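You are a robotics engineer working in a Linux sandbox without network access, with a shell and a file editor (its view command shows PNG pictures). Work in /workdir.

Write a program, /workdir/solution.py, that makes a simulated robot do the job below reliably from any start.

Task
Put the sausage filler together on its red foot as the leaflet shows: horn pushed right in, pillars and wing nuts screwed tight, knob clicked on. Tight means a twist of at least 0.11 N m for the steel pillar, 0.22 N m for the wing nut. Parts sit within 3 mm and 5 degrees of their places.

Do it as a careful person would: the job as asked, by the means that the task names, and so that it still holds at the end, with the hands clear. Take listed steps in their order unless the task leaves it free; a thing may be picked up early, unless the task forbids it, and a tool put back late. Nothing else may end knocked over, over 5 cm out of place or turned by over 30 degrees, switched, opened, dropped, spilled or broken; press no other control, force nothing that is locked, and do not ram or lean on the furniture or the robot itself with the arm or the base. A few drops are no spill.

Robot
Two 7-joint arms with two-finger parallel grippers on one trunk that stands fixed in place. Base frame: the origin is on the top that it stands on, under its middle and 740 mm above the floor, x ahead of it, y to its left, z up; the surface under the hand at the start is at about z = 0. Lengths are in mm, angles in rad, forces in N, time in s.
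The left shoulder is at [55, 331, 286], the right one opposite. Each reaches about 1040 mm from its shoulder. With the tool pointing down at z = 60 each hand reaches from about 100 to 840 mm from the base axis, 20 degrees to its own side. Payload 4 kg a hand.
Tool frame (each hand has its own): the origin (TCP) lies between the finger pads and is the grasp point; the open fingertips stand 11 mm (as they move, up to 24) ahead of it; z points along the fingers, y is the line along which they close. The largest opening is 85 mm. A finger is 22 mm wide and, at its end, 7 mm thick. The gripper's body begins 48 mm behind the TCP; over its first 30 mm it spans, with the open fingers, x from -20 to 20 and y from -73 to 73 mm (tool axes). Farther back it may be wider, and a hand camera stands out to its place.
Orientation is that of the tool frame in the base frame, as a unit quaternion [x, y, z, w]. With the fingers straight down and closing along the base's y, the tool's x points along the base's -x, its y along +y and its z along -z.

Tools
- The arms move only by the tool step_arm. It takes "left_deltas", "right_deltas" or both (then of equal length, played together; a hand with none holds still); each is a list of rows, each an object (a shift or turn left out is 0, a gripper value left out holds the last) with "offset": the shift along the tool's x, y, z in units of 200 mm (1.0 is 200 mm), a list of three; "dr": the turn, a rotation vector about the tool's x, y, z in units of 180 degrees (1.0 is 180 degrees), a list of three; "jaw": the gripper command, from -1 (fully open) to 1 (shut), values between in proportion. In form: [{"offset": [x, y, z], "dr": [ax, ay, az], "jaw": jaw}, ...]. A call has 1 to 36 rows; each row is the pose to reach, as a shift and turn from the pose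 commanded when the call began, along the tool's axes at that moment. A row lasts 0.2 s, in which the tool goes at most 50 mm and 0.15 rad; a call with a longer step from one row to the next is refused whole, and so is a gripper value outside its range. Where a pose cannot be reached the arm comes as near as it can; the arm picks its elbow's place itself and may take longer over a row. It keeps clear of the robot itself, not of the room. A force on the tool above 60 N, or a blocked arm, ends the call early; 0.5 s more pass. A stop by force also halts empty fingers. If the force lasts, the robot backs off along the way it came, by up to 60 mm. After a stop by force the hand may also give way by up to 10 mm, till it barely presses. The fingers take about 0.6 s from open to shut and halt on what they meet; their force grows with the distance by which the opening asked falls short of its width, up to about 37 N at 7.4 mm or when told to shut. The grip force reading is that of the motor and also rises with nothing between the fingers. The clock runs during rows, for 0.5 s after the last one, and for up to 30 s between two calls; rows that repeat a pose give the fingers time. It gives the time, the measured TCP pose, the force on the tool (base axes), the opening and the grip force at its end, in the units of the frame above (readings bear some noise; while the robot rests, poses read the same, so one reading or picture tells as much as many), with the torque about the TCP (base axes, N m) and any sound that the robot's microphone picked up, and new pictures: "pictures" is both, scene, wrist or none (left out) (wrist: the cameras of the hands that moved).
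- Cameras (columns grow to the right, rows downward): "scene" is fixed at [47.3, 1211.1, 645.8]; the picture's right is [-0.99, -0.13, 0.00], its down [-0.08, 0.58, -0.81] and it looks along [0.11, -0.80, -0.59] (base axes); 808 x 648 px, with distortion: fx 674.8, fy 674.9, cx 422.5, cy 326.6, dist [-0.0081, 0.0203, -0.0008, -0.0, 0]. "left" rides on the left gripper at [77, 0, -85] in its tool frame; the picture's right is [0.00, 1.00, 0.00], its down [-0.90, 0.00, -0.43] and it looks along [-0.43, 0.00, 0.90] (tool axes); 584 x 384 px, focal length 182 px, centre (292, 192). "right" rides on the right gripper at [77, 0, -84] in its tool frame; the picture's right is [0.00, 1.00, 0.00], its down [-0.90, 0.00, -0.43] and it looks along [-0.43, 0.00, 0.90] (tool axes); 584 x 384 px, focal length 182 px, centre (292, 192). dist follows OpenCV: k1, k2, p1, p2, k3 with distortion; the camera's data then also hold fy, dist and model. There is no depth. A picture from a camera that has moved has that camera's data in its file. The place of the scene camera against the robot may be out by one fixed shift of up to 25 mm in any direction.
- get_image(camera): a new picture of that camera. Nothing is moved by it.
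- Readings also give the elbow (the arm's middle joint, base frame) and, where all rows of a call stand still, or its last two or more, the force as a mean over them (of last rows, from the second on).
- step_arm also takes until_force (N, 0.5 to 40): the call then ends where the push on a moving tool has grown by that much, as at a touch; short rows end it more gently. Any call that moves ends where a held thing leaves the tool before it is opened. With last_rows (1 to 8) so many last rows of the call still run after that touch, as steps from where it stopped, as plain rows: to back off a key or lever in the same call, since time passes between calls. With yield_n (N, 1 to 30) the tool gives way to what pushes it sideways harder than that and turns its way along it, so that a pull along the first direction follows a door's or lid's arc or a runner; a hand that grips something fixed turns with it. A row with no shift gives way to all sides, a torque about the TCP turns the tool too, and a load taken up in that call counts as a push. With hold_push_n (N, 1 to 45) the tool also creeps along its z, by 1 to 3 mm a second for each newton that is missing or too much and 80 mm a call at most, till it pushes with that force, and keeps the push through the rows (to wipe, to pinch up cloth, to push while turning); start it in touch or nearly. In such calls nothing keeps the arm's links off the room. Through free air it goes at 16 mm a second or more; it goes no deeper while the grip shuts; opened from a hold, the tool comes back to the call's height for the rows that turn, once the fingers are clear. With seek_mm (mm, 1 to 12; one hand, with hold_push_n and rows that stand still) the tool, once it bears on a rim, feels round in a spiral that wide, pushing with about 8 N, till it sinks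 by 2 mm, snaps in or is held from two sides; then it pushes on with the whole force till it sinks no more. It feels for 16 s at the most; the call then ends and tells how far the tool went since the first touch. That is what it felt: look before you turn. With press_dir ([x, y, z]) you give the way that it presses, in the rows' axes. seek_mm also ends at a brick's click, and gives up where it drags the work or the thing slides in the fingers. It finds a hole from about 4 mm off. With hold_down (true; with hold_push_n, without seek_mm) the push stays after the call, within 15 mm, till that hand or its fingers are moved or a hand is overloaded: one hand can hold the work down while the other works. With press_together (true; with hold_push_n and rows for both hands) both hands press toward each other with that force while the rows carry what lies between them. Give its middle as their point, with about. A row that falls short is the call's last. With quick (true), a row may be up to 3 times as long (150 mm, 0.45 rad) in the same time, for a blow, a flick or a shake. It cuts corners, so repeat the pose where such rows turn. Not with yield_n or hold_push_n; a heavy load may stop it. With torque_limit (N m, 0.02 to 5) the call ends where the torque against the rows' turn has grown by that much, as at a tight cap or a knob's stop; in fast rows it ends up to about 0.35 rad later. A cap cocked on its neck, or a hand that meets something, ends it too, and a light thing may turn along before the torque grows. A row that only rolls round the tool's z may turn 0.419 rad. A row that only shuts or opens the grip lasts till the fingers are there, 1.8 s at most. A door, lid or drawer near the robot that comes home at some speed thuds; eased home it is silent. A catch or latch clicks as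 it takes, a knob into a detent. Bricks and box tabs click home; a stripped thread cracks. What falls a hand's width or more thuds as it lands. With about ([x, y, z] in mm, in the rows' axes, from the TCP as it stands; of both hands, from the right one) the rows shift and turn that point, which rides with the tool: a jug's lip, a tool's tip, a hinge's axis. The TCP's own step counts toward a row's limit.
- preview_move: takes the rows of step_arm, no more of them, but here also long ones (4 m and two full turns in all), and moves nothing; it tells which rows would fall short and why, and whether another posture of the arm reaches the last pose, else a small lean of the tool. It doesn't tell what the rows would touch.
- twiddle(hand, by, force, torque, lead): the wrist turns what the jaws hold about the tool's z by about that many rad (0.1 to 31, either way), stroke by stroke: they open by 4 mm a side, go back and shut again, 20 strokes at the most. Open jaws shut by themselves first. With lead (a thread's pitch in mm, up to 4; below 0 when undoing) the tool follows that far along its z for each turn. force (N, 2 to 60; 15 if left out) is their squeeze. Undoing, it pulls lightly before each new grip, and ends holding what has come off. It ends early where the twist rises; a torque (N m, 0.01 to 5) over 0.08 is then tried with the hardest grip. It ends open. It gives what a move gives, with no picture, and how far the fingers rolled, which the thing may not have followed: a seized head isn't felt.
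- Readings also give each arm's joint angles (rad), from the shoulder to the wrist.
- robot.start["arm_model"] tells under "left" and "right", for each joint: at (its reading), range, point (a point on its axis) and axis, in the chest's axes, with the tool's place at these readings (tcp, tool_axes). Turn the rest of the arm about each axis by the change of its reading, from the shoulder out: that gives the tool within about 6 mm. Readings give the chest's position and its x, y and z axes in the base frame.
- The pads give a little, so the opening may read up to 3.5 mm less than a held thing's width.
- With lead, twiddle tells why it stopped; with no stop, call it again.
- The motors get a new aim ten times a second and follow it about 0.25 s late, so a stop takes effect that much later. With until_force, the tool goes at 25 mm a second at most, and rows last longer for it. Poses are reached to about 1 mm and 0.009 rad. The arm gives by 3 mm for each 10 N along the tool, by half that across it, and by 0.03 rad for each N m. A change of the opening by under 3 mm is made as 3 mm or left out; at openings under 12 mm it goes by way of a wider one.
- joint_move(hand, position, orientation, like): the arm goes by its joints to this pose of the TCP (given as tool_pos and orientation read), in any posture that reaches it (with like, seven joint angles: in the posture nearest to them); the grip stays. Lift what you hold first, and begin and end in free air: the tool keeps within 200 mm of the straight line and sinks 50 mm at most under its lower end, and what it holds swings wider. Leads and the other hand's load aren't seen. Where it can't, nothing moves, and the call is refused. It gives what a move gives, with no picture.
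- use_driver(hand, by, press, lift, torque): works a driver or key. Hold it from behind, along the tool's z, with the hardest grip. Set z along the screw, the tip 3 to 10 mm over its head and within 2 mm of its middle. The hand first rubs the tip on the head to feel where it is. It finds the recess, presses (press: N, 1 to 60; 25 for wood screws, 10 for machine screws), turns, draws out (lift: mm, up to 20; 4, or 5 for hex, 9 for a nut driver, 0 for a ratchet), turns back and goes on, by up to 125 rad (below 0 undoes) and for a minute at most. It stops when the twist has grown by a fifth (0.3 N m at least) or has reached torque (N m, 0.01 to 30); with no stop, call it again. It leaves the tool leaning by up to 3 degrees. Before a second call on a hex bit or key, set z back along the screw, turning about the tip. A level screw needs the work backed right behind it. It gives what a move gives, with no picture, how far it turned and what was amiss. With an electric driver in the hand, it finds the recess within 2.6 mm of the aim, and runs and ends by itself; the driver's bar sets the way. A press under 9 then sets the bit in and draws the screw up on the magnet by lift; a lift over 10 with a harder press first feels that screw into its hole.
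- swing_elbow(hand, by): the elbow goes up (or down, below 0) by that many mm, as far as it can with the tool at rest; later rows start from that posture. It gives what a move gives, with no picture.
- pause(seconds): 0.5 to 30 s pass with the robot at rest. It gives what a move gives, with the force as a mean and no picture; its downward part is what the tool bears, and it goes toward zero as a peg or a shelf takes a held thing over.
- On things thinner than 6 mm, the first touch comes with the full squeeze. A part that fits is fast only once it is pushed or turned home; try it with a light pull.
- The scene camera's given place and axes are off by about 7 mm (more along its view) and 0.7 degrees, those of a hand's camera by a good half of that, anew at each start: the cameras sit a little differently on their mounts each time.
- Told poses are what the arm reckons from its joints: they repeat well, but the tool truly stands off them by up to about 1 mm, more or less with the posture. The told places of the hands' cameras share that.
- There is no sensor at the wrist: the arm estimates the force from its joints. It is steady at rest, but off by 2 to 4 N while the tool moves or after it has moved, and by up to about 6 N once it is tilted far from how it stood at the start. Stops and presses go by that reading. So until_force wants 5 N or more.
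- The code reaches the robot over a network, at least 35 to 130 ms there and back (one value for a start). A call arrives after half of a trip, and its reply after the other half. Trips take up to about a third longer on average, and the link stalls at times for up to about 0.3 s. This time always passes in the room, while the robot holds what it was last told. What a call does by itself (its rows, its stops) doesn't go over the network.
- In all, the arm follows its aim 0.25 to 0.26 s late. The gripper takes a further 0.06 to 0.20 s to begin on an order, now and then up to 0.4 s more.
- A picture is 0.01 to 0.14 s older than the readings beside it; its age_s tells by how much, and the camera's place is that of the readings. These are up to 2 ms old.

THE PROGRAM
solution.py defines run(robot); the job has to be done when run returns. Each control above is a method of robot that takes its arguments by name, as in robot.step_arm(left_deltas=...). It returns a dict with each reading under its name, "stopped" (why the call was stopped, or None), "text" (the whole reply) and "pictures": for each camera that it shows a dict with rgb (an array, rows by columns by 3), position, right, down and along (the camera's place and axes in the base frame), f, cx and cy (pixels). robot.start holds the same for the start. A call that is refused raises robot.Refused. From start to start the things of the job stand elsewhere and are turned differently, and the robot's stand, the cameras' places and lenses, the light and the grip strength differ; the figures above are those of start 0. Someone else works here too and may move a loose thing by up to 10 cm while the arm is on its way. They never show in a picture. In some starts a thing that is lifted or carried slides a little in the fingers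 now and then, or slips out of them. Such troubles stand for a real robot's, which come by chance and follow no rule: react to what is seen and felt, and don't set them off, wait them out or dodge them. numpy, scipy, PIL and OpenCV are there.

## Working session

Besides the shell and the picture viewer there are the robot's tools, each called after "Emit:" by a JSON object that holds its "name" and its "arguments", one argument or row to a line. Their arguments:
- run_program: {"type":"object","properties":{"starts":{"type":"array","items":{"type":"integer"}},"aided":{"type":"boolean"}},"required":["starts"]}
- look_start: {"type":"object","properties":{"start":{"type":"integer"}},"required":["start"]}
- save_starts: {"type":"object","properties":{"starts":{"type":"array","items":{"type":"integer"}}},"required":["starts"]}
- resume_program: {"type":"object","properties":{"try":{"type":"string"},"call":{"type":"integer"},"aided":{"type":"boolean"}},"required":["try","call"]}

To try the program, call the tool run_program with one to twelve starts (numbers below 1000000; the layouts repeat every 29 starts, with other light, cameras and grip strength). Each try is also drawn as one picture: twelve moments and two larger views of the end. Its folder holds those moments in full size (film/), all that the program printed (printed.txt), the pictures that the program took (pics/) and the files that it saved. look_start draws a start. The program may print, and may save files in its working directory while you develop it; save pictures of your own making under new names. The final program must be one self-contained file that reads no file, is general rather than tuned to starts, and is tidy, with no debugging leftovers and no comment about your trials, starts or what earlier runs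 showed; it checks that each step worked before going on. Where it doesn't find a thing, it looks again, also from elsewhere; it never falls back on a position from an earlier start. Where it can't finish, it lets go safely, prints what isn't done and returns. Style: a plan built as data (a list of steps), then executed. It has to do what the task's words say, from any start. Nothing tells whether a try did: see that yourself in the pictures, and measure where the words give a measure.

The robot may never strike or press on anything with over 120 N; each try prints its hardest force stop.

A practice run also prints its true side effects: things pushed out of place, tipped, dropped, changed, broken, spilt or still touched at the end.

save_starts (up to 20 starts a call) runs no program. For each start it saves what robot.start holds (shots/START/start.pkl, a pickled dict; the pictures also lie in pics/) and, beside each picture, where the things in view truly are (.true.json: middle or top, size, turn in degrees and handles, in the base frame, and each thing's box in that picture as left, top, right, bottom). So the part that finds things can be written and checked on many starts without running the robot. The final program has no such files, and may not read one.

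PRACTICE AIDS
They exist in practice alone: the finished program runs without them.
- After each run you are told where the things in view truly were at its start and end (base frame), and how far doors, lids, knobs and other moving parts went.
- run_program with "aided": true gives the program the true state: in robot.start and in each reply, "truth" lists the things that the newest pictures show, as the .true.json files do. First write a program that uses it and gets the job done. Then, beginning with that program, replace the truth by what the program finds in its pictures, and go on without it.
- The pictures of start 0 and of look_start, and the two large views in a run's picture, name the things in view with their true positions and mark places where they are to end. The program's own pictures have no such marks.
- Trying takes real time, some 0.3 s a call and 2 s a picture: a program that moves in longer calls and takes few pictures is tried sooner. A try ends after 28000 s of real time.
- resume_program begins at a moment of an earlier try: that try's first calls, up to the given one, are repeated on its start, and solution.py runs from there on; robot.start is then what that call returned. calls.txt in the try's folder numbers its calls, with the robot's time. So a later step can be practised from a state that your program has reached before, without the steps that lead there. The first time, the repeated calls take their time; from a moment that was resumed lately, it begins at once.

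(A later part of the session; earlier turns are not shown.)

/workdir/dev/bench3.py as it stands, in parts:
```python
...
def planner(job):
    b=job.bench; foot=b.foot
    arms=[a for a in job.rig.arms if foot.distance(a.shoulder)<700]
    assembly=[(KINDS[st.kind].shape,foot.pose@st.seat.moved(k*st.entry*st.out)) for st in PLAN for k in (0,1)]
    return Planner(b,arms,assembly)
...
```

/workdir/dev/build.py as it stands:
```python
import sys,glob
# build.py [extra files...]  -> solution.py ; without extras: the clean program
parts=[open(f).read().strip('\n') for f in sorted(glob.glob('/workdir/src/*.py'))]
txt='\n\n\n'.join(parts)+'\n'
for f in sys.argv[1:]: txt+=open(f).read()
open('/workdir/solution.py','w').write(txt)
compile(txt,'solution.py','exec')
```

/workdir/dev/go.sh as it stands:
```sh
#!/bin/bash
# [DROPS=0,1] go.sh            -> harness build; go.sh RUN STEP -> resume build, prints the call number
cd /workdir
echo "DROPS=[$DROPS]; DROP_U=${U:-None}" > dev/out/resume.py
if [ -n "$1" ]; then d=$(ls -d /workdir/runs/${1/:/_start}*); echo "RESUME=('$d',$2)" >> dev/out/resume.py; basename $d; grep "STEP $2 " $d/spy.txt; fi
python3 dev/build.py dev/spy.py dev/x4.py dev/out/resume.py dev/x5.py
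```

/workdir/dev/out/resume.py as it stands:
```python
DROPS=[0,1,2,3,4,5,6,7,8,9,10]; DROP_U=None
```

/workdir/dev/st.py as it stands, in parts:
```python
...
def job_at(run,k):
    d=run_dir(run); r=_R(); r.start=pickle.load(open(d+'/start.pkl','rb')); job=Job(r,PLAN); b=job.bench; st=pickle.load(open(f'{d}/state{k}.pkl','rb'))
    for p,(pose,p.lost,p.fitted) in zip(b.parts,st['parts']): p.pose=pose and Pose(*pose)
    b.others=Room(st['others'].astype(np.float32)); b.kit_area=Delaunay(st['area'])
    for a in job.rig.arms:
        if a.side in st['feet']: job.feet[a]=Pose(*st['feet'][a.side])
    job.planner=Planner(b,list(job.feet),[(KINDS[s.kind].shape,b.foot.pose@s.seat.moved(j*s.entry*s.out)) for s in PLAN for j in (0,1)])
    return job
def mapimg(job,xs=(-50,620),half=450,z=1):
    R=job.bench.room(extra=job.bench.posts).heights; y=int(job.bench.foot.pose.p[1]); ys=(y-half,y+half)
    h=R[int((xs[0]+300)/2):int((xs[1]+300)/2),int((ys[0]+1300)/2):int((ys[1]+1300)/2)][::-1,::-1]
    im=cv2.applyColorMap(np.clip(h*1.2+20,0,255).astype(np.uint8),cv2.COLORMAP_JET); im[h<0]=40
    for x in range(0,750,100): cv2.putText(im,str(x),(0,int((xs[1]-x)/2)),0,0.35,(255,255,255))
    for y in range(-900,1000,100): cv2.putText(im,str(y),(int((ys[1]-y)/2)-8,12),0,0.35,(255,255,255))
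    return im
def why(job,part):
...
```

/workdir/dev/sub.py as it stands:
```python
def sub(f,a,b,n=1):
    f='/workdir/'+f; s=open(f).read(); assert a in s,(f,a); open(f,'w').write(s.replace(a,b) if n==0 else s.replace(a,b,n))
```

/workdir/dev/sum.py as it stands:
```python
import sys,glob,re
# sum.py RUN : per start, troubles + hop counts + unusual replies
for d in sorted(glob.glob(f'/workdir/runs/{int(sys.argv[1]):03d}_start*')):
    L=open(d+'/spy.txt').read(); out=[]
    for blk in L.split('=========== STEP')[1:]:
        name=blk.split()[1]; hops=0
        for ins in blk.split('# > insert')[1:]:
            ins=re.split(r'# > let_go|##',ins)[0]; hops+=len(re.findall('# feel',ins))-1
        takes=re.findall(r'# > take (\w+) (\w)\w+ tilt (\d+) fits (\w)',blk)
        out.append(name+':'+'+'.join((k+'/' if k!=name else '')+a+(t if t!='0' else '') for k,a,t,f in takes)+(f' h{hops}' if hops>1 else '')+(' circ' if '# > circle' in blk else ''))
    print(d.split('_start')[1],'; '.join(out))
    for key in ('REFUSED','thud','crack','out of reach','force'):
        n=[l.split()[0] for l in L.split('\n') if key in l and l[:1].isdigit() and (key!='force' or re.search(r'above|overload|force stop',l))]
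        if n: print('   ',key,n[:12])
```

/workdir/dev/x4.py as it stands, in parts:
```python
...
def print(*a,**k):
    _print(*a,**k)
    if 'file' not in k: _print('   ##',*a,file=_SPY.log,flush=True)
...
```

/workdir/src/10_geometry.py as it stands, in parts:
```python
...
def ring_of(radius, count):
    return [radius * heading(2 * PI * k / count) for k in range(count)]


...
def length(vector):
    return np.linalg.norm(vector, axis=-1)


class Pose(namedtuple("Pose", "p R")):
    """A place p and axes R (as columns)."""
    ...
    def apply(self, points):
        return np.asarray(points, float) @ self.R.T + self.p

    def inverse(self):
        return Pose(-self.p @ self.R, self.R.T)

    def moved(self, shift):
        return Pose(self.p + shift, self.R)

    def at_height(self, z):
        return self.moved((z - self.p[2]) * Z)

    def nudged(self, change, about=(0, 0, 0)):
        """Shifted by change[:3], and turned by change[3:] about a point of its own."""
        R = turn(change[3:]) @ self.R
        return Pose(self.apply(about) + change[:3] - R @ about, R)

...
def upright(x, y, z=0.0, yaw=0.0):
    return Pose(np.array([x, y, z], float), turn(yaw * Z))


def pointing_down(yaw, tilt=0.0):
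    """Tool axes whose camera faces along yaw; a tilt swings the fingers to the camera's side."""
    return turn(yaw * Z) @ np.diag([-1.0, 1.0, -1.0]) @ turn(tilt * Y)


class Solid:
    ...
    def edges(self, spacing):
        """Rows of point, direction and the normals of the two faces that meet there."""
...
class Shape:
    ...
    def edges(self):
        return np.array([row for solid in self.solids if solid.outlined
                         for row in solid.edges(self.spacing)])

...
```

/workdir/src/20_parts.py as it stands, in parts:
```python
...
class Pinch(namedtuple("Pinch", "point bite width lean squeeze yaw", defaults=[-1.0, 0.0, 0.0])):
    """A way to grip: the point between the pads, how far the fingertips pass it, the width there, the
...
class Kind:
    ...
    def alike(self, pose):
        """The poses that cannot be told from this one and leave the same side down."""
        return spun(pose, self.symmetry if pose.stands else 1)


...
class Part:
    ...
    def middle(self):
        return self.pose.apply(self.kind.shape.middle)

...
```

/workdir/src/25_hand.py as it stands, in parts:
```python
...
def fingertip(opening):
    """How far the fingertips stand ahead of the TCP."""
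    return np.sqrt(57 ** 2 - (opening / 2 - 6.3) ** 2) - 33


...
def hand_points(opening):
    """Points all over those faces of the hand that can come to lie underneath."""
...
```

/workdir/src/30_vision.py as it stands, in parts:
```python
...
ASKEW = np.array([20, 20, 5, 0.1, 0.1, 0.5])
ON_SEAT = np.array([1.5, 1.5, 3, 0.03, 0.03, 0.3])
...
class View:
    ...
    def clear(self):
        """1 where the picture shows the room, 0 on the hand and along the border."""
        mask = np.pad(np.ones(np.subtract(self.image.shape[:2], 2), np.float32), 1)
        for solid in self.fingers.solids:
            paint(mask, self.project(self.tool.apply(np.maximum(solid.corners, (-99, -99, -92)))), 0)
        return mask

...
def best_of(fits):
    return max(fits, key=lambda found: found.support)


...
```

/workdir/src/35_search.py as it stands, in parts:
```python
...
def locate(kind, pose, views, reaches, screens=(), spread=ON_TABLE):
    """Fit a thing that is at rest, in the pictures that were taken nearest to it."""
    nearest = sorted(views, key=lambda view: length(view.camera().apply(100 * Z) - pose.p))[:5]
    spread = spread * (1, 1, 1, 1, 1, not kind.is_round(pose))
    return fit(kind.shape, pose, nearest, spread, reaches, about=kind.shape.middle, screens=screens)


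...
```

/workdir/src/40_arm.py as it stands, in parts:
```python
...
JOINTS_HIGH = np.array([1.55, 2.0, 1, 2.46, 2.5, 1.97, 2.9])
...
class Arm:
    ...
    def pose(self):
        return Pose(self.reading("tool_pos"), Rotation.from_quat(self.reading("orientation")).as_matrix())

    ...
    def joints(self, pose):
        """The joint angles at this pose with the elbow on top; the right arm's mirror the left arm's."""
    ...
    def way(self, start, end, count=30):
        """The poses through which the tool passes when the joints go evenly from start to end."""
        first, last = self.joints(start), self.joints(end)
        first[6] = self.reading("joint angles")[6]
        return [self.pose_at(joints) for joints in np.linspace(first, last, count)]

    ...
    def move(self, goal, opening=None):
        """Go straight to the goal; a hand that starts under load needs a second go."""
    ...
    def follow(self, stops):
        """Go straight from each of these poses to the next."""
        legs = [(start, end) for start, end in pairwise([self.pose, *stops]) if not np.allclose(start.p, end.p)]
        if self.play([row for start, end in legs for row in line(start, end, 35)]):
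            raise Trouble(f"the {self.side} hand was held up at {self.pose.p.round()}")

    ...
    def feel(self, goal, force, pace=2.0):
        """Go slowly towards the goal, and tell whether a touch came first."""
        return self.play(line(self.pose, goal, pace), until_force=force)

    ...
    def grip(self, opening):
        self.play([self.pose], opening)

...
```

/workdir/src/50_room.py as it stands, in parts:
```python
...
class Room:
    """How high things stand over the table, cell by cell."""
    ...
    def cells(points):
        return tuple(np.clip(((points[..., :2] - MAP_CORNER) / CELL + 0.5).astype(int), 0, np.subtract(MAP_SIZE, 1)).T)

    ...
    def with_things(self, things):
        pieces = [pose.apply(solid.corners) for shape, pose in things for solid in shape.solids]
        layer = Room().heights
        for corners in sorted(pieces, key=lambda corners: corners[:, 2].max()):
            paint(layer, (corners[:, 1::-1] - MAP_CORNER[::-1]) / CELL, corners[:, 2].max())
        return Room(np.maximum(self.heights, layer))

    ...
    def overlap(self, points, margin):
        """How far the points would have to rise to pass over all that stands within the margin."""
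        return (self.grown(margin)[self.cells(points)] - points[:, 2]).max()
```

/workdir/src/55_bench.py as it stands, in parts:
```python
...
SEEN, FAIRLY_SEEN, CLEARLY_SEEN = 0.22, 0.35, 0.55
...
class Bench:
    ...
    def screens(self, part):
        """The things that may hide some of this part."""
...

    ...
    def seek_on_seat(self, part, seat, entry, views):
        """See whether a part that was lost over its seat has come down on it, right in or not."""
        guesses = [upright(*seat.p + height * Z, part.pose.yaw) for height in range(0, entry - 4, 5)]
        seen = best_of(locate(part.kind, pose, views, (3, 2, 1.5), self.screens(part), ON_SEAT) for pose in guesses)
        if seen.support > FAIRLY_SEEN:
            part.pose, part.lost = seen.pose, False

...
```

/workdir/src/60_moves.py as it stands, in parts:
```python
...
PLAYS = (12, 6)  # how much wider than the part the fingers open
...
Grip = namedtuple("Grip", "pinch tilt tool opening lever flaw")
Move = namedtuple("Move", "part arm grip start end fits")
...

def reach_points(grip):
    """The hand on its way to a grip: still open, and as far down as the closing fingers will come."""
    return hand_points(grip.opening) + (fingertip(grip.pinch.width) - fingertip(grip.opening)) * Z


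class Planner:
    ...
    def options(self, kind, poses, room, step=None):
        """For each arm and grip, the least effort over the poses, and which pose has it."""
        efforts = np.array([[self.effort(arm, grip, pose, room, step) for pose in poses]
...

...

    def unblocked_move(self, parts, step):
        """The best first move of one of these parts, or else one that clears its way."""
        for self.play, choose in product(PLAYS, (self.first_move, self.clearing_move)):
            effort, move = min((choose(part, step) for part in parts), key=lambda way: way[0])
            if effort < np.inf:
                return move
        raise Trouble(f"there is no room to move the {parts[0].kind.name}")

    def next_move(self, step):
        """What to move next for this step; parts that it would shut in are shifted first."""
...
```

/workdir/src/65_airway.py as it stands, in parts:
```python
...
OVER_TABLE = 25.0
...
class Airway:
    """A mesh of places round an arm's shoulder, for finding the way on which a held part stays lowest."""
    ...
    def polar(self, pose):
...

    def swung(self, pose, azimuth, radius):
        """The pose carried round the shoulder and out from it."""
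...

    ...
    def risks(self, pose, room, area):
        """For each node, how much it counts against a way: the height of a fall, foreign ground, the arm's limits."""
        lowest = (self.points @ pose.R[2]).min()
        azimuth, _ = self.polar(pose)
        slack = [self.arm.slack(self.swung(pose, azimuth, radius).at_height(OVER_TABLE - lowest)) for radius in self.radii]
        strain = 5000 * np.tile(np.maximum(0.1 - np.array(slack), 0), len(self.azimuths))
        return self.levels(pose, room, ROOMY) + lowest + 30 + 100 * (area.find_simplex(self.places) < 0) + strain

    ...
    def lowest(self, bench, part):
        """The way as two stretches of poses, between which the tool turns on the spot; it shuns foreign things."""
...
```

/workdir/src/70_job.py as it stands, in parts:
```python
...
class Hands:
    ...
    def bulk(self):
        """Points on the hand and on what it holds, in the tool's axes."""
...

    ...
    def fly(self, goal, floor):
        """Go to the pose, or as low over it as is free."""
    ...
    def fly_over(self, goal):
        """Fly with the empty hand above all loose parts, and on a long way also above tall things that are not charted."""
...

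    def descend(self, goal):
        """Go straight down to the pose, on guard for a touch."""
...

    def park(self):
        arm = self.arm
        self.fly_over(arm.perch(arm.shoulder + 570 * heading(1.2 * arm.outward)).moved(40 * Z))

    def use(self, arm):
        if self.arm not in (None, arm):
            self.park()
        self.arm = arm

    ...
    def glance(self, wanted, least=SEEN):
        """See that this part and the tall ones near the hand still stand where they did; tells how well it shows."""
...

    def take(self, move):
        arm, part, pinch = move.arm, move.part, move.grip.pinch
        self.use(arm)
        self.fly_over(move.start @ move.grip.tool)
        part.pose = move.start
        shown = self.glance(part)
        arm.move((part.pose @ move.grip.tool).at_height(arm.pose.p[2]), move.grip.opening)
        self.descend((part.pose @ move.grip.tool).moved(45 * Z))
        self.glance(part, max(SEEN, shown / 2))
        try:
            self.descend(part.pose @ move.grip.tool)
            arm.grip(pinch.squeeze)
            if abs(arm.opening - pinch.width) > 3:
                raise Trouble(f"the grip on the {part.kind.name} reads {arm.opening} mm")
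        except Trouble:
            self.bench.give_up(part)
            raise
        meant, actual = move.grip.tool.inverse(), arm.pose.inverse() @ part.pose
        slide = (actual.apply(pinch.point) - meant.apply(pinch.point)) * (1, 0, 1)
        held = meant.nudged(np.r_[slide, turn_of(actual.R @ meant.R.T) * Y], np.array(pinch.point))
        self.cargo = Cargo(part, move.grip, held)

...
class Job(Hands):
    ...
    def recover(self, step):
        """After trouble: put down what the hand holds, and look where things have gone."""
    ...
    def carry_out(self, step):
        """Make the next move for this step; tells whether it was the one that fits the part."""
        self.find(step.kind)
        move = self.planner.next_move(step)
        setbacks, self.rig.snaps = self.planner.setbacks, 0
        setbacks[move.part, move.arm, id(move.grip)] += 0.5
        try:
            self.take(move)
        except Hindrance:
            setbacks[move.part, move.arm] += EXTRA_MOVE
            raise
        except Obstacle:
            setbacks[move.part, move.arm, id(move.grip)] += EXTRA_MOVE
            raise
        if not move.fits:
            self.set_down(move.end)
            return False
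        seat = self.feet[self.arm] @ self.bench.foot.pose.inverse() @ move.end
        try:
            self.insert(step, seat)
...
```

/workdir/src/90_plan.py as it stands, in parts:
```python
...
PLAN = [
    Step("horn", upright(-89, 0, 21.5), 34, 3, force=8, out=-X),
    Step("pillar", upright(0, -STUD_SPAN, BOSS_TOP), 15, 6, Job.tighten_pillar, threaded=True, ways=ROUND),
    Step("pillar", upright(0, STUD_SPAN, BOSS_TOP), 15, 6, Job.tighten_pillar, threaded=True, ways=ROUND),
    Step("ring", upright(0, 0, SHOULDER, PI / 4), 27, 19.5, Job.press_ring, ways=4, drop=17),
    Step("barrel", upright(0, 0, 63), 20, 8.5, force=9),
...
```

```bash
cd /workdir; cat > dev/p.py <<'E'
from sub import sub
sub('src/55_bench.py','''        """See whether a part that was lost over its seat has come down on it, right in or not."""
        guesses = [upright(*seat.p + height * Z, part.pose.yaw) for height in range(0, entry - 4, 5)]
        seen = best_of(locate(part.kind, pose, views, (3, 2, 1.5), self.screens(part), ON_SEAT) for pose in guesses)
        if seen.support > FAIRLY_SEEN:
''','''        """See whether a part that was lost over its seat has come down on it: right in, part way or cocked."""
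        def from_guesses(changes, spread):
            guesses = [upright(*seat.p, part.pose.yaw).nudged(change) for change in changes]
            return best_of(locate(part.kind, pose, views, (4, 3, 2, 1.5), self.screens(part), spread) for pose in guesses)

        straight = from_guesses([np.r_[height * Z, 0 * Z] for height in range(0, entry - 4, 5)], ON_SEAT)
        cocked = from_guesses([np.r_[3 * Z, tilt] for tilt in ring_of(0.2, 12)], ASKEW)
        seen = best_of([straight, cocked._replace(support=cocked.support - 0.12)])
        if seen.support > FAIRLY_SEEN:
''')
sub('src/65_airway.py','''        lowest = (self.points @ pose.R[2]).min()
        azimuth, _ = self.polar(pose)
        slack = [self.arm.slack(self.swung(pose, azimuth, radius).at_height(OVER_TABLE - lowest)) for radius in self.radii]
        strain = 5000 * np.tile(np.maximum(0.1 - np.array(slack), 0), len(self.azimuths))
''','''        arm, lowest = self.arm, (self.points @ pose.R[2]).min()
        spoke = [self.swung(pose, 0, radius).at_height(OVER_TABLE - lowest) for radius in self.radii]
        swings = np.add.outer(-arm.outward * self.azimuths, [arm.joints(place)[0] for place in spoke])
        slack = np.minimum([arm.slack(place) for place in spoke], JOINTS_HIGH[0] - swings)
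        strain = 5000 * np.maximum(0.1 - slack, 0).ravel()
''')
sub('src/70_job.py','''        arm = self.arm
        airway = Airway(arm, self.bulk(), arm.pose, pose @ self.cargo.held.inverse())
        first, second = airway.lowest(self.bench, self.cargo.part)
        arm.follow([first[0].at_height(max(first[0].p[2], arm.pose.p[2])), *first[1:]])
        self.fly(second[0], OVER_TABLE)
        arm.follow(second)
''','''        arm, goal = self.arm, pose @ self.cargo.held.inverse()
        first, second = Airway(arm, self.bulk(), arm.pose, goal).lowest(self.bench, self.cargo.part)
        try:
            arm.follow([first[0].at_height(max(first[0].p[2], arm.pose.p[2])), *first[1:]])
            self.fly(second[0], OVER_TABLE)
            arm.follow(second)
        except Hindrance:
            self.fly(goal, OVER_TABLE)
''')
E
PYTHONPATH=dev python3 dev/p.py; python3 dev/build.py; python3 dev/sum.py 067 | cut -c1-220 | head -90
```

```text
141 horn:l7+r15 circ; pillar:l+l h2 circ; pillar:r90+r45+l+r60+l h5 circ; ring:l+l circ; barrel:l+l circ; piston:l+r circ; crossbar:r7+l circ; nut:r+l+l circ; nut:r15+r h2 circ; buffer:l7+l7 circ; knob:l7+l165+r115 circ
    thud ['562', '912']
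    out of reach ['957', '959', '961', '963', '965', '967', '969', '971', '973', '975', '977', '978']
150 horn:l+r22 circ; pillar:r+r h8 circ; pillar: circ; ring:l15+r45 circ; barrel:r7+r75+r75 circ; piston:r15 circ; crossbar:l7 circ; nut:r circ; nut: circ; buffer:r7 circ; knob:r+r115 circ
    REFUSED ['344', '1184']
    thud ['165']
    out of reach ['345']
```

```bash
cd /workdir/dev; cat > t2.py <<'E'
from st import *
ims=[]
for k,name in ((2,'pillar'),(8,'nut')):
    job=job_at('067:150',k)
    for p in job.bench.parts:
        if p.kind.name==name and not p.fitted:
            print(k,name,p.lost,p.pose and (p.middle.round(),p.pose.R[:,2].round(2)))
            if p.pose:
                for job.planner.play in PLAYS:
                    r=why(job,p); print(len(r),sorted(r,key=lambda r:(r[4]>0,-r[3]))[:14])
    ims.append(mapimg(job))
cv2.imwrite('out/a.png',cv2.resize(np.hstack(ims),None,fx=1.6,fy=1.6))
E
python3 t2.py; grep -n "##\|truth" ../runs/067_start150/spy.txt | cut -c1-200 | head -90
```

```text
2 pillar False (array([ 113., -271.,   11.]), array([-0.5 ,  0.86, -0.03]))
112 [('l', 0, 75, np.float64(-0.05), -102, inf), ('r', 0, 75, np.float64(-0.29), -102, inf), ('l', 2, 90, np.float64(0.09), 378, np.float64(inf)), ('l', 2, 90, np.float64(0.09), 378, np.float64(inf)), ('l', 1, 90, np.float64(0.06), 355, np.float64(inf)), ('l', 1, 90, np.float64(0.06), 355, np.float64(inf)), ('l', 0, 90, np.float64(0.03), 339, np.float64(inf)), ('l', 0, 90, np.float64(0.03), 339, np.float64(inf)), ('l', 2, 75, np.float64(0.02), 380, np.float64(inf)), ('l', 2, 75, np.float64(0.02), 380, np.float64(inf)), ('l', 1, 75, np.float64(-0.01), 355, inf), ('l', 1, 75, np.float64(-0.01), 355, inf), ('l', 0, 75, np.float64(-0.05), 216, inf), ('l', 2, 60, np.float64(-0.05), 385, inf)]
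110 [('l', 0, 75, np.float64(-0.05), -102, inf), ('r', 0, 75, np.float64(-0.29), -102, inf), ('l', 2, 90, np.float64(0.09), 354, np.float64(inf)), ('l', 2, 90, np.float64(0.09), 354, np.float64(inf)), ('l', 1, 90, np.float64(0.06), 355, np.float64(inf)), ('l', 1, 90, np.float64(0.06), 355, np.float64(inf)), ('l', 0, 90, np.float64(0.03), 311, np.float64(inf)), ('l', 0, 90, np.float64(0.03), 311, np.float64(inf)), ('l', 2, 75, np.float64(0.02), 358, np.float64(inf)), ('l', 2, 75, np.float64(0.02), 358, np.float64(inf)), ('l', 1, 75, np.float64(-0.01), 353, inf), ('l', 1, 75, np.float64(-0.01), 353, inf), ('l', 0, 75, np.float64(-0.05), 216, inf), ('l', 2, 60, np.float64(-0.05), 367, inf)]
8 nut False (array([440., -66.,   9.]), array([0.84, 0.55, 0.  ]))
106 [('l', 2, 115, np.float64(0.49), 28, np.float64(inf)), ('l', 2, 115, np.float64(0.49), 78, np.float64(inf)), ('l', 2, 115, np.float64(0.48), 15, np.float64(inf)), ('l', 2, 115, np.float64(0.48), 97, np.float64(inf)), ('l', 3, 115, np.float64(0.48), 20, np.float64(inf)), ('l', 3, 115, np.float64(0.48), 11, np.float64(inf)), ('l', 3, 115, np.float64(0.48), 84, np.float64(inf)), ('l', 3, 115, np.float64(0.48), 97, np.float64(inf)), ('l', 2, 105, np.float64(0.47), 25, np.float64(inf)), ('l', 2, 105, np.float64(0.47), 25, np.float64(inf)), ('l', 3, 105, np.float64(0.47), 21, np.float64(inf)), ('l', 3, 105, np.float64(0.47), 21, np.float64(inf)), ('l', 2, 120, np.float64(0.46), 27, np.float64(inf)), ('l', 2, 120, np.float64(0.46), 96, np.float64(inf))]
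106 [('l', 2, 115, np.float64(0.49), 28, np.float64(inf)), ('l', 2, 115, np.float64(0.49), 77, np.float64(inf)), ('l', 2, 115, np.float64(0.48), 14, np.float64(inf)), ('l', 2, 115, np.float64(0.48), 96, np.float64(inf)), ('l', 3, 115, np.float64(0.48), 18, np.float64(inf)), ('l', 3, 115, np.float64(0.48), 15, np.float64(inf)), ('l', 3, 115, np.float64(0.48), 90, np.float64(inf)), ('l', 3, 115, np.float64(0.48), 96, np.float64(inf)), ('l', 2, 105, np.float64(0.47), 22, np.float64(inf)), ('l', 2, 105, np.float64(0.47), 22, np.float64(inf)), ('l', 3, 105, np.float64(0.47), 21, np.float64(inf)), ('l', 3, 105, np.float64(0.47), 21, np.float64(inf)), ('l', 2, 120, np.float64(0.46), 27, np.float64(inf)), ('l', 2, 120, np.float64(0.46), 96, np.float64(inf))]
72:   # search foot (array([ 303., -225.,   38.]), 'no truth')
84:   # fit foot n=10 sup=0.69 moved [-0.15 -4.36 -0.  ] no truth
99:   # fit foot n=6 sup=0.72 moved [-0.6 -0.9 -0. ] no truth
146:   ## horn: test drop
172:   # truth {'name': 'white filling horn', 'centre': [230.0, -32.0, 13.0], 'size': [29.0, 25.0, 102.0], 'yaw': 149.0, 'tilt': 90, 'foot_top_z': [0.0, 25.0]}
217:   ## horn: done
244:   ## pillar: test drop
266:   # truth {'name': 'steel pillar', 'centre': [296.0, -67.0, 88.0], 'size': [19.0, 20.0, 144.0], 'yaw': -88.0, 'tilt': 0, 'foot_top_z': [16.0, 161.0]}
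267:   # truth {'name': 'steel pillar', 'centre': [110.0, -271.0, 9.0], 'size': [19.0, 20.0, 144.0], 'yaw': -60.0, 'tilt': 91, 'foot_top_z': [-1.0, 19.0]}
355:   ## pillar: done
357:   ## pillar: there is no room to move the pillar
372:   # truth {'name': 'steel pillar', 'centre': [310.0, -292.0, 102.0], 'size': [19.0, 20.0, 144.0], 'yaw': -164.0, 'tilt': 0, 'foot_top_z': [30.0, 175.0]}
373:   # truth {'name': 'steel pillar', 'centre': [110.0, -271.0, 9.0], 'size': [19.0, 20.0, 144.0], 'yaw': -60.0, 'tilt': 91, 'foot_top_z': [-1.0, 19.0]}
374:   ## pillar: there is no room to move the pillar
388:   # truth {'name': 'steel pillar', 'centre': [310.0, -292.0, 102.0], 'size': [19.0, 20.0, 144.0], 'yaw': -164.0, 'tilt': 0, 'foot_top_z': [30.0, 175.0]}
389:   # truth {'name': 'steel pillar', 'centre': [110.0, -271.0, 9.0], 'size': [19.0, 20.0, 144.0], 'yaw': -60.0, 'tilt': 91, 'foot_top_z': [-1.0, 19.0]}
390:   ## pillar: there is no room to move the pillar
404:   # truth {'name': 'steel pillar', 'centre': [310.0, -292.0, 102.0], 'size': [19.0, 20.0, 144.0], 'yaw': -164.0, 'tilt': 0, 'foot_top_z': [30.0, 175.0]}
405:   # truth {'name': 'steel pillar', 'centre': [110.0, -271.0, 9.0], 'size': [19.0, 20.0, 144.0], 'yaw': -60.0, 'tilt': 91, 'foot_top_z': [-1.0, 19.0]}
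406:   ## pillar: there is no room to move the pillar
420:   # truth {'name': 'steel pillar', 'centre': [310.0, -292.0, 102.0], 'size': [19.0, 20.0, 144.0], 'yaw': -164.0, 'tilt': 0, 'foot_top_z': [30.0, 175.0]}
421:   # truth {'name': 'steel pillar', 'centre': [110.0, -271.0, 9.0], 'size': [19.0, 20.0, 144.0], 'yaw': -60.0, 'tilt': 91, 'foot_top_z': [-1.0, 19.0]}
422:   ## pillar: there is no room to move the pillar
436:   # truth {'name': 'steel pillar', 'centre': [310.0, -292.0, 102.0], 'size': [19.0, 20.0, 144.0], 'yaw': -164.0, 'tilt': 0, 'foot_top_z': [30.0, 175.0]}
437:   # truth {'name': 'steel pillar', 'centre': [110.0, -271.0, 9.0], 'size': [19.0, 20.0, 144.0], 'yaw': -60.0, 'tilt': 91, 'foot_top_z': [-1.0, 19.0]}
438:   ## pillar: there is no room to move the pillar
452:   # truth {'name': 'steel pillar', 'centre': [310.0, -292.0, 102.0], 'size': [19.0, 20.0, 144.0], 'yaw': -164.0, 'tilt': 0, 'foot_top_z': [30.0, 175.0]}
453:   # truth {'name': 'steel pillar', 'centre': [110.0, -271.0, 9.0], 'size': [19.0, 20.0, 144.0], 'yaw': -60.0, 'tilt': 91, 'foot_top_z': [-1.0, 19.0]}
454:   ## pillar: there is no room to move the pillar
468:   # truth {'name': 'steel pillar', 'centre': [310.0, -292.0, 102.0], 'size': [19.0, 20.0, 144.0], 'yaw': -164.0, 'tilt': 0, 'foot_top_z': [30.0, 175.0]}
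469:   # truth {'name': 'steel pillar', 'centre': [110.0, -271.0, 9.0], 'size': [19.0, 20.0, 144.0], 'yaw': -60.0, 'tilt': 91, 'foot_top_z': [-1.0, 19.0]}
470:   ## pillar: there is no room to move the pillar
484:   # truth {'name': 'steel pillar', 'centre': [310.0, -292.0, 102.0], 'size': [19.0, 20.0, 144.0], 'yaw': -164.0, 'tilt': 0, 'foot_top_z': [30.0, 175.0]}
485:   # truth {'name': 'steel pillar', 'centre': [110.0, -271.0, 9.0], 'size': [19.0, 20.0, 144.0], 'yaw': -60.0, 'tilt': 91, 'foot_top_z': [-1.0, 19.0]}
486:   ## pillar: there is no room to move the pillar
500:   # truth {'name': 'steel pillar', 'centre': [310.0, -292.0, 102.0], 'size': [19.0, 20.0, 144.0], 'yaw': -164.0, 'tilt': 0, 'foot_top_z': [30.0, 175.0]}
501:   # truth {'name': 'steel pillar', 'centre': [110.0, -271.0, 9.0], 'size': [19.0, 20.0, 144.0], 'yaw': -60.0, 'tilt': 91, 'foot_top_z': [-1.0, 19.0]}
502:   ## pillar: there is no room to move the pillar
516:   # truth {'name': 'steel pillar', 'centre': [310.0, -292.0, 102.0], 'size': [19.0, 20.0, 144.0], 'yaw': -164.0, 'tilt': 0, 'foot_top_z': [30.0, 175.0]}
517:   # truth {'name': 'steel pillar', 'centre': [110.0, -271.0, 9.0], 'size': [19.0, 20.0, 144.0], 'yaw': -60.0, 'tilt': 91, 'foot_top_z': [-1.0, 19.0]}
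518:   ## pillar: there is no room to move the pillar
532:   # truth {'name': 'steel pillar', 'centre': [310.0, -292.0, 102.0], 'size': [19.0, 20.0, 144.0], 'yaw': -164.0, 'tilt': 0, 'foot_top_z': [30.0, 175.0]}
533:   # truth {'name': 'steel pillar', 'centre': [110.0, -271.0, 9.0], 'size': [19.0, 20.0, 144.0], 'yaw': -60.0, 'tilt': 91, 'foot_top_z': [-1.0, 19.0]}
534:   ## pillar: there is no room to move the pillar
535:   ## FAILED the pillar could not be fitted
539:   ## pillar: done
548:   ## ring: the left arm does not reach [ 190. -343.  192.]
572:   # truth {'name': 'orange seal ring', 'centre': [130.0, -386.0, 4.0], 'size': [60.0, 60.0, 8.0], 'yaw': 83.0, 'tilt': 0, 'foot_top_z': [0.0, 8.0]}
597:   ## ring: test drop
617:   # truth {'name': 'orange seal ring', 'centre': [189.0, -102.0, 4.0], 'size': [60.0, 60.0, 8.0], 'yaw': 149.0, 'tilt': 0, 'foot_top_z': [0.0, 8.0]}
619:   ## ring: done
646:   ## barrel: test drop
670:   # truth {'name': 'steel barrel', 'centre': [317.0, -234.0, 105.0], 'size': [58.0, 58.0, 90.0], 'yaw': 67.0, 'tilt': 11, 'foot_top_z': [55.0, 156.0]}
816:   ## barrel: the barrel is not where it was
832:   # truth {'name': 'steel barrel', 'centre': [317.0, -234.0, 105.0], 'size': [58.0, 58.0, 90.0], 'yaw': 67.0, 'tilt': 11, 'foot_top_z': [55.0, 156.0]}
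985:   ## barrel: the barrel is not where it was
1003:   # truth {'name': 'steel barrel', 'centre': [317.0, -234.0, 105.0], 'size': [58.0, 58.0, 90.0], 'yaw': 67.0, 'tilt': 11, 'foot_top_z': [55.0, 156.0]}
1144:   ## barrel: there is no room to move the barrel
1157:   # truth {'name': 'steel barrel', 'centre': [317.0, -234.0, 105.0], 'size': [58.0, 58.0, 90.0], 'yaw': 67.0, 'tilt': 11, 'foot_top_z': [55.0, 156.0]}
1158:   ## barrel: there is no room to move the barrel
1171:   # truth {'name': 'steel barrel', 'centre': [317.0, -234.0, 105.0], 'size': [58.0, 58.0, 90.0], 'yaw': 67.0, 'tilt': 11, 'foot_top_z': [55.0, 156.0]}
1172:   ## barrel: there is no room to move the barrel
1185:   # truth {'name': 'steel barrel', 'centre': [317.0, -234.0, 105.0], 'size': [58.0, 58.0, 90.0], 'yaw': 67.0, 'tilt': 11, 'foot_top_z': [55.0, 156.0]}
1186:   ## barrel: there is no room to move the barrel
1199:   # truth {'name': 'steel barrel', 'centre': [317.0, -234.0, 105.0], 'size': [58.0, 58.0, 90.0], 'yaw': 67.0, 'tilt': 11, 'foot_top_z': [55.0, 156.0]}
1200:   ## barrel: there is no room to move the barrel
1213:   # truth {'name': 'steel barrel', 'centre': [317.0, -234.0, 105.0], 'size': [58.0, 58.0, 90.0], 'yaw': 67.0, 'tilt': 11, 'foot_top_z': [55.0, 156.0]}
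1214:   ## barrel: there is no room to move the barrel
1227:   # truth {'name': 'steel barrel', 'centre': [317.0, -234.0, 105.0], 'size': [58.0, 58.0, 90.0], 'yaw': 67.0, 'tilt': 11, 'foot_top_z': [55.0, 156.0]}
1228:   ## barrel: there is no room to move the barrel
1241:   # truth {'name': 'steel barrel', 'centre': [317.0, -234.0, 105.0], 'size': [58.0, 58.0, 90.0], 'yaw': 67.0, 'tilt': 11, 'foot_top_z': [55.0, 156.0]}
1242:   ## barrel: there is no room to move the barrel
1255:   # truth {'name': 'steel barrel', 'centre': [317.0, -234.0, 105.0], 'size': [58.0, 58.0, 90.0], 'yaw': 67.0, 'tilt': 11, 'foot_top_z': [55.0, 156.0]}
1256:   ## barrel: there is no room to move the barrel
1257:   ## FAILED the barrel could not be fitted
1259:   ## barrel: done
1284:   ## piston: test drop
1302:   # truth {'name': 'white piston', 'centre': [321.0, -368.0, 66.0], 'size': [51.0, 51.0, 132.0], 'yaw': 54.0, 'tilt': 0, 'foot_top_z': [0.0, 132.0]}
1304:   ## piston: done
1335:   ## crossbar: test drop
1367:   # truth {'name': 'red crossbar', 'centre': [312.0, -230.0, 155.0], 'size': [156.0, 28.0, 14.0], 'yaw': -91.0, 'tilt': 6, 'foot_top_z': [139.0, 171.0]}
1369:   ## crossbar: done
1393:   ## nut: test drop
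1412:   # truth {'name': 'wing nut', 'centre': [441.0, -72.0, 8.0], 'size': [38.0, 18.0, 21.0], 'yaw': -42.0, 'tilt': 90, 'foot_top_z': [-7.0, 23.0]}
1413:   # truth {'name': 'wing nut', 'centre': [351.0, 51.0, 11.0], 'size': [38.0, 18.0, 21.0], 'yaw': -9.0, 'tilt': 0, 'foot_top_z': [0.0, 21.0]}
1415:   ## nut: done
1417:   ## nut: there is no room to move the nut
1432:   # truth {'name': 'wing nut', 'centre': [441.0, -72.0, 8.0], 'size': [38.0, 18.0, 21.0], 'yaw': -42.0, 'tilt': 90, 'foot_top_z': [-7.0, 23.0]}
1433:   # truth {'name': 'wing nut', 'centre': [351.0, 51.0, 11.0], 'size': [38.0, 18.0, 21.0], 'yaw': -9.0, 'tilt': 0, 'foot_top_z': [0.0, 21.0]}
1434:   ## nut: there is no room to move the nut
```

View /workdir/dev/out/a.png

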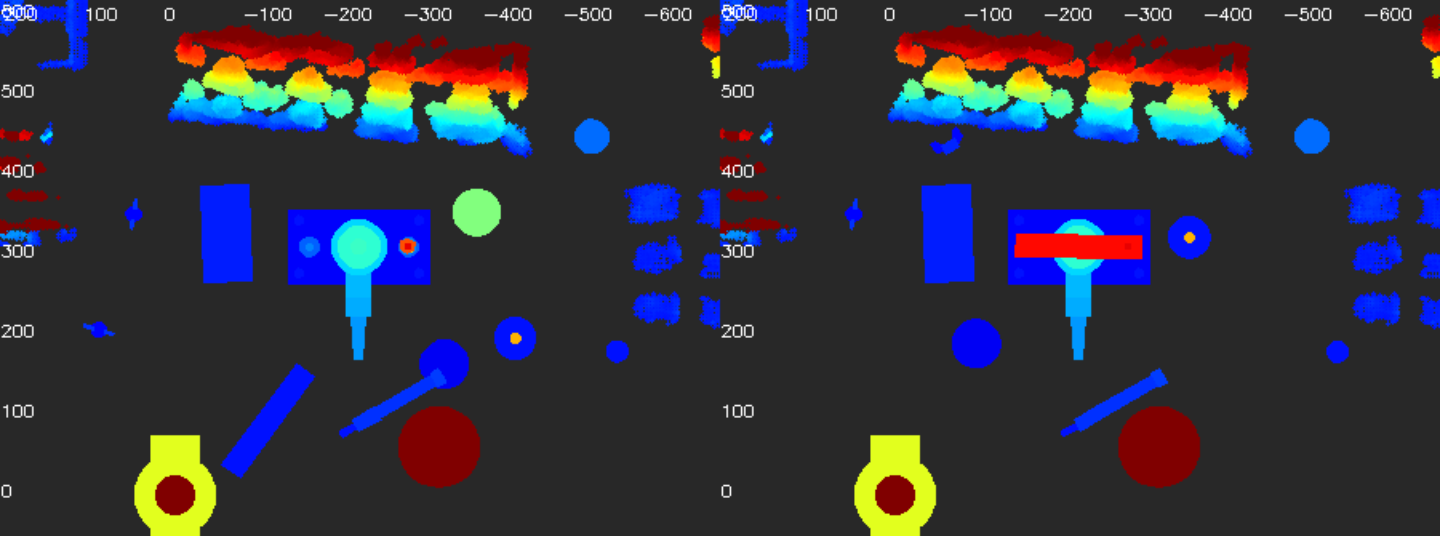

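```bash
cd /workdir; cat > dev/p.py <<'E'
from sub import sub
sub('src/60_moves.py','''def reach_points(grip):''','''@cache
def pokes():
    """Poses of the shut hand, as grips on nothing, with the lowest edge of the fingertips at the origin."""
    found = []
    for yaw, tilt in product(np.radians(range(0, 360, 30)), (0, -0.35, 0.35, -0.7, 0.7)):
        axes = pointing_down(yaw, tilt)
        tool = Pose(axes @ (11 * np.sign(tilt), 0, -fingertip(0)), axes)
        found.append(Grip(Pinch(0 * Z, 0, 0), abs(tilt), tool, 0, 0 * Z, 0))
    return found


def reach_points(grip):''')
sub('src/60_moves.py','''    def unblocked_move(self, parts, step):
        """The best first move of one of these parts, or else one that clears its way."""
        for self.play, choose in product(PLAYS, (self.first_move, self.clearing_move)):
''','''    def dragging_move(self, part, _):
        """The effort and the move that pull a low part with the fingertips to where there is room to grip it."""
        kind, room = part.kind, self.bench.room(part, extra=self.bench.posts)
        body, own = part.pose.apply(kind.shape.edges[:, :3]), Room().with_things([part.thing])
        tops = [upright(*place[:2], own.heights[Room.cells(place)]) for place in part.pose.apply([p.point for p in kind.pinches])]
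        starts = [(arm, poke, top, self.effort(arm, poke, top, room) + self.setbacks[part, arm, id(poke)])
                  for arm, poke, top in product(self.arms, pokes(), tops) if 0 < top.p[2] < 65]
        starts, ways = sorted(starts, key=lambda start: start[-1])[:20], []
        for pull in ring_of(50, 12) + ring_of(100, 12):
            taking = self.options(kind, kind.alike(part.pose.moved(pull)), room)[0].min()
            snags = sum(room.overlap(body + share * pull, 0) > 0 for share in np.linspace(0.2, 1, 9))
            rolling = (kind.symmetry > 2 and not part.pose.stands) * abs(pull @ part.pose.R[:, 1])
            for arm, poke, top, effort in starts:
                effort += max(self.effort(arm, poke, top.moved(share * pull), room) for share in (0.5, 1))
                ways.append((effort + min(taking, 15) + 2 * snags + rolling / 15 + length(pull) / 50,
                             Move(part, arm, poke, top, top.moved(pull), False)))
        return min(ways, key=lambda way: way[0], default=(np.inf, None))

    def unblocked_move(self, parts, step):
        """The best first move of one of these parts, or else one that clears its way or drags it clear."""
        for self.play, choose in [*product(PLAYS, (self.first_move, self.clearing_move)), (PLAYS[0], self.dragging_move)]:
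''')
sub('src/70_job.py','''    def take(self, move):
        arm, part, pinch = move.arm, move.part, move.grip.pinch
        self.use(arm)
        self.fly_over(move.start @ move.grip.tool)
        part.pose = move.start
        shown = self.glance(part)
        arm.move((part.pose @ move.grip.tool).at_height(arm.pose.p[2]), move.grip.opening)
        self.descend((part.pose @ move.grip.tool).moved(45 * Z))
        self.glance(part, max(SEEN, shown / 2))
        try:
''','''    def approach(self, move, tool):
        """Come down to just over the tool's pose, given in the part's axes, and see on the way where the part lies."""
        arm, part = move.arm, move.part
        self.use(arm)
        self.fly_over(part.pose @ tool)
        shown = self.glance(part)
        arm.move((part.pose @ tool).at_height(arm.pose.p[2]), move.grip.opening)
        self.descend((part.pose @ tool).moved(45 * Z))
        self.glance(part, max(SEEN, shown / 2))

    def drag(self, move):
        """Press the fingertips on the part and pull it over the table; it then has to be found anew."""
        arm, part, pull = move.arm, move.part, move.end.p - move.start.p
        tool = part.pose.inverse() @ move.start @ move.grip.tool
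        self.approach(move, tool)
        part.lost = True
        self.descend((part.pose @ tool).moved(6 * Z))
        arm.feel((part.pose @ tool).moved(max(-12, 2 - move.start.p[2]) * Z), 5)
        arm.feel(arm.pose.moved(pull - Z), 20, pace=4)
        arm.move(arm.pose.moved(30 * Z))

    def take(self, move):
        arm, part, pinch = move.arm, move.part, move.grip.pinch
        part.pose = move.start
        self.approach(move, move.grip.tool)
        try:
''')
sub('src/70_job.py','''        setbacks[move.part, move.arm, id(move.grip)] += 0.5
        try:
''','''        setbacks[move.part, move.arm, id(move.grip)] += 0.5
        if not move.grip.opening:
            self.drag(move)
            self.recover(step)
            return False
        try:
''')
E
PYTHONPATH=dev python3 dev/p.py; python3 dev/build.py; cd dev; cat > t2.py <<'E'
from st import *
for g in pokes()[:5]: print(g.tilt, g.tool.apply(hand_points(0))[:,2].min().round(2))
for k,name in ((2,'pillar'),(8,'nut')):
    job=job_at('067:150',k); t=time.time()
    m=job.planner.next_move(PLAN[k]); tool=m.start@m.grip.tool
    print(k,m.part.kind.name,m.arm.side,m.grip.opening,'tilt',m.grip.tilt,m.start.p,'->',m.end.p,'z',tool.R[:,2].round(2),'slack',m.arm.slack(tool),round(time.time()-t,1))
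    m.part.pose=m.part.pose.moved(m.end.p-m.start.p); m=job.planner.next_move(PLAN[k]); print('  then',m.part.kind.name,m.arm.side,m.grip.opening,m.grip.tilt,m.fits)
E
python3 t2.py
```

```text
0 0.0
0.35 0.0
0.35 0.0
0.7 0.0
0.7 0.0
2 pillar left 0 tilt 0.35 [  94.51 -239.68   20.58] -> [  94.51 -189.68   20.58] z [-0.3  -0.17 -0.94] slack 0.21530266420305932 46.8
  then pillar left 30 1.5707963267948966 False
8 nut left 0 tilt 0 [436.8  -68.64  18.2 ] -> [411.8  -25.34  18.2 ] z [ 0.  0. -1.] slack 0.4178418277693732 86.0
  then nut right 50 1.5707963267948966 False
```

```bash
cd /workdir; cat >> dev/x5.py <<'E'
if UPTO is not None:
    _do6=Job.do
    Job.do=lambda self,step: _do6(self,step) if [i for i,s in enumerate(PLAN) if s is step][0]<=UPTO else None
E
sed -i 's/DROP_U=${U:-None}"/DROP_U=${U:-None}; UPTO=${UPTO:-None}"/' dev/go.sh
UPTO=2 dev/go.sh 067:150 2
```

```text
067_start150
   # =========== STEP 2 pillar at spy call 236
```

Emit:
{"name": "resume_program", "arguments": {
  "try": "067_start150",
  "call": 236,
  "aided": true
}}

```text
start 150: the program ran to its end; ended at 3660 s after 884 calls; force stops 0; side effects: none; picture: runs/068_start150/film.png
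truly, at the start (base frame, mm): orange seal ring middle [163.0, -337.0, 4.0], turned 77.0 degrees; steel barrel middle [352.0, -378.0, 45.0], turned 4.0 degrees; white piston middle [195.0, -426.0, 66.0], turned -49.0 degrees; red crossbar middle [93.0, -118.0, 7.0], turned 143.0 degrees; rubber buffer middle [179.0, -552.0, 7.0], turned -41.0 degrees; white filling horn middle [269.0, 0.0, 13.0], turned -88.0 degrees; steel pillar middle [296.0, -67.0, 88.0], turned -88.0 degrees; steel pillar middle [356.0, -65.0, 88.0], turned -88.0 degrees; wing nut middle [207.0, 94.0, 11.0], turned -106.0 degrees; wing nut middle [351.0, 51.0, 11.0], turned -9.0 degrees; wooden push knob middle [447.0, -522.0, 17.0], turned 50.0 degrees; sausage filler leaflet middle [542.0, -222.0, 133.0], turned -95.0 degrees; pillar block middle [326.0, -66.0, 13.0], turned 2.0 degrees; green resistor block middle [364.0, -596.0, 11.0], turned -87.0 degrees; blue link middle [302.0, -597.0, 8.0], turned -87.0 degrees; clear front panel middle [372.0, 225.0, 112.0], turned 90.0 degrees
truly, at the end (base frame, mm): orange seal ring middle [130.0, -386.0, 4.0], turned 83.0 degrees; steel barrel middle [352.0, -378.0, 45.0], turned 4.0 degrees; white piston middle [195.0, -426.0, 66.0], turned -49.0 degrees; red crossbar middle [93.0, -118.0, 7.0], turned 143.0 degrees; rubber buffer middle [179.0, -552.0, 7.0], turned -41.0 degrees; white filling horn middle [220.0, -229.0, 32.0], turned 88.0 degrees; steel pillar middle [310.0, -292.0, 102.0], turned -164.0 degrees; steel pillar middle [108.0, -269.0, 9.0], turned -61.0 degrees; wing nut middle [207.0, 94.0, 11.0], turned -106.0 degrees; wing nut middle [351.0, 51.0, 11.0], turned -9.0 degrees; wooden push knob middle [447.0, -522.0,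 17.0], turned 50.0 degrees; blue link middle [235.0, -680.0, 8.0], turned -87.0 degrees; blue link middle [295.0, -677.0, 8.0], turned -89.0 degrees; circuit leaflet middle [568.0, -880.0, 133.0], turned -90.0 degrees; blue link middle [357.0, -680.0, 8.0], turned -94.0 degrees; blue link middle [302.0, -597.0, 8.0], turned -87.0 degrees
horn: done
pillar: done
pillar: the left arm does not reach [  93. -241.  314.]
pillar: the left arm does not reach [  92. -239.  314.]
pillar: the left arm does not reach [  92. -239.  314.]
pillar: the left arm does not reach [  92. -239.  314.]
pillar: the left arm does not reach [  92. -238.  314.]
pillar: the left arm does not reach [  91. -238.  314.]
pillar: the left arm does not reach [ 100. -237.  203.]
pillar: the left arm does not reach [  91. -238.  194.]
pillar: the left arm does not reach [ 100. -237.  204.]
pillar: the left arm does not reach [  91. -238.  314.]
pillar: the left arm does not reach [  91. -237.  194.]
pillar: the left arm does not reach [  99. -236.  204.]
Stopped, as the pillar could not be fitted. Not done: pillar, ring, barrel, piston, crossbar, nut, nut, buffer, knob.
```

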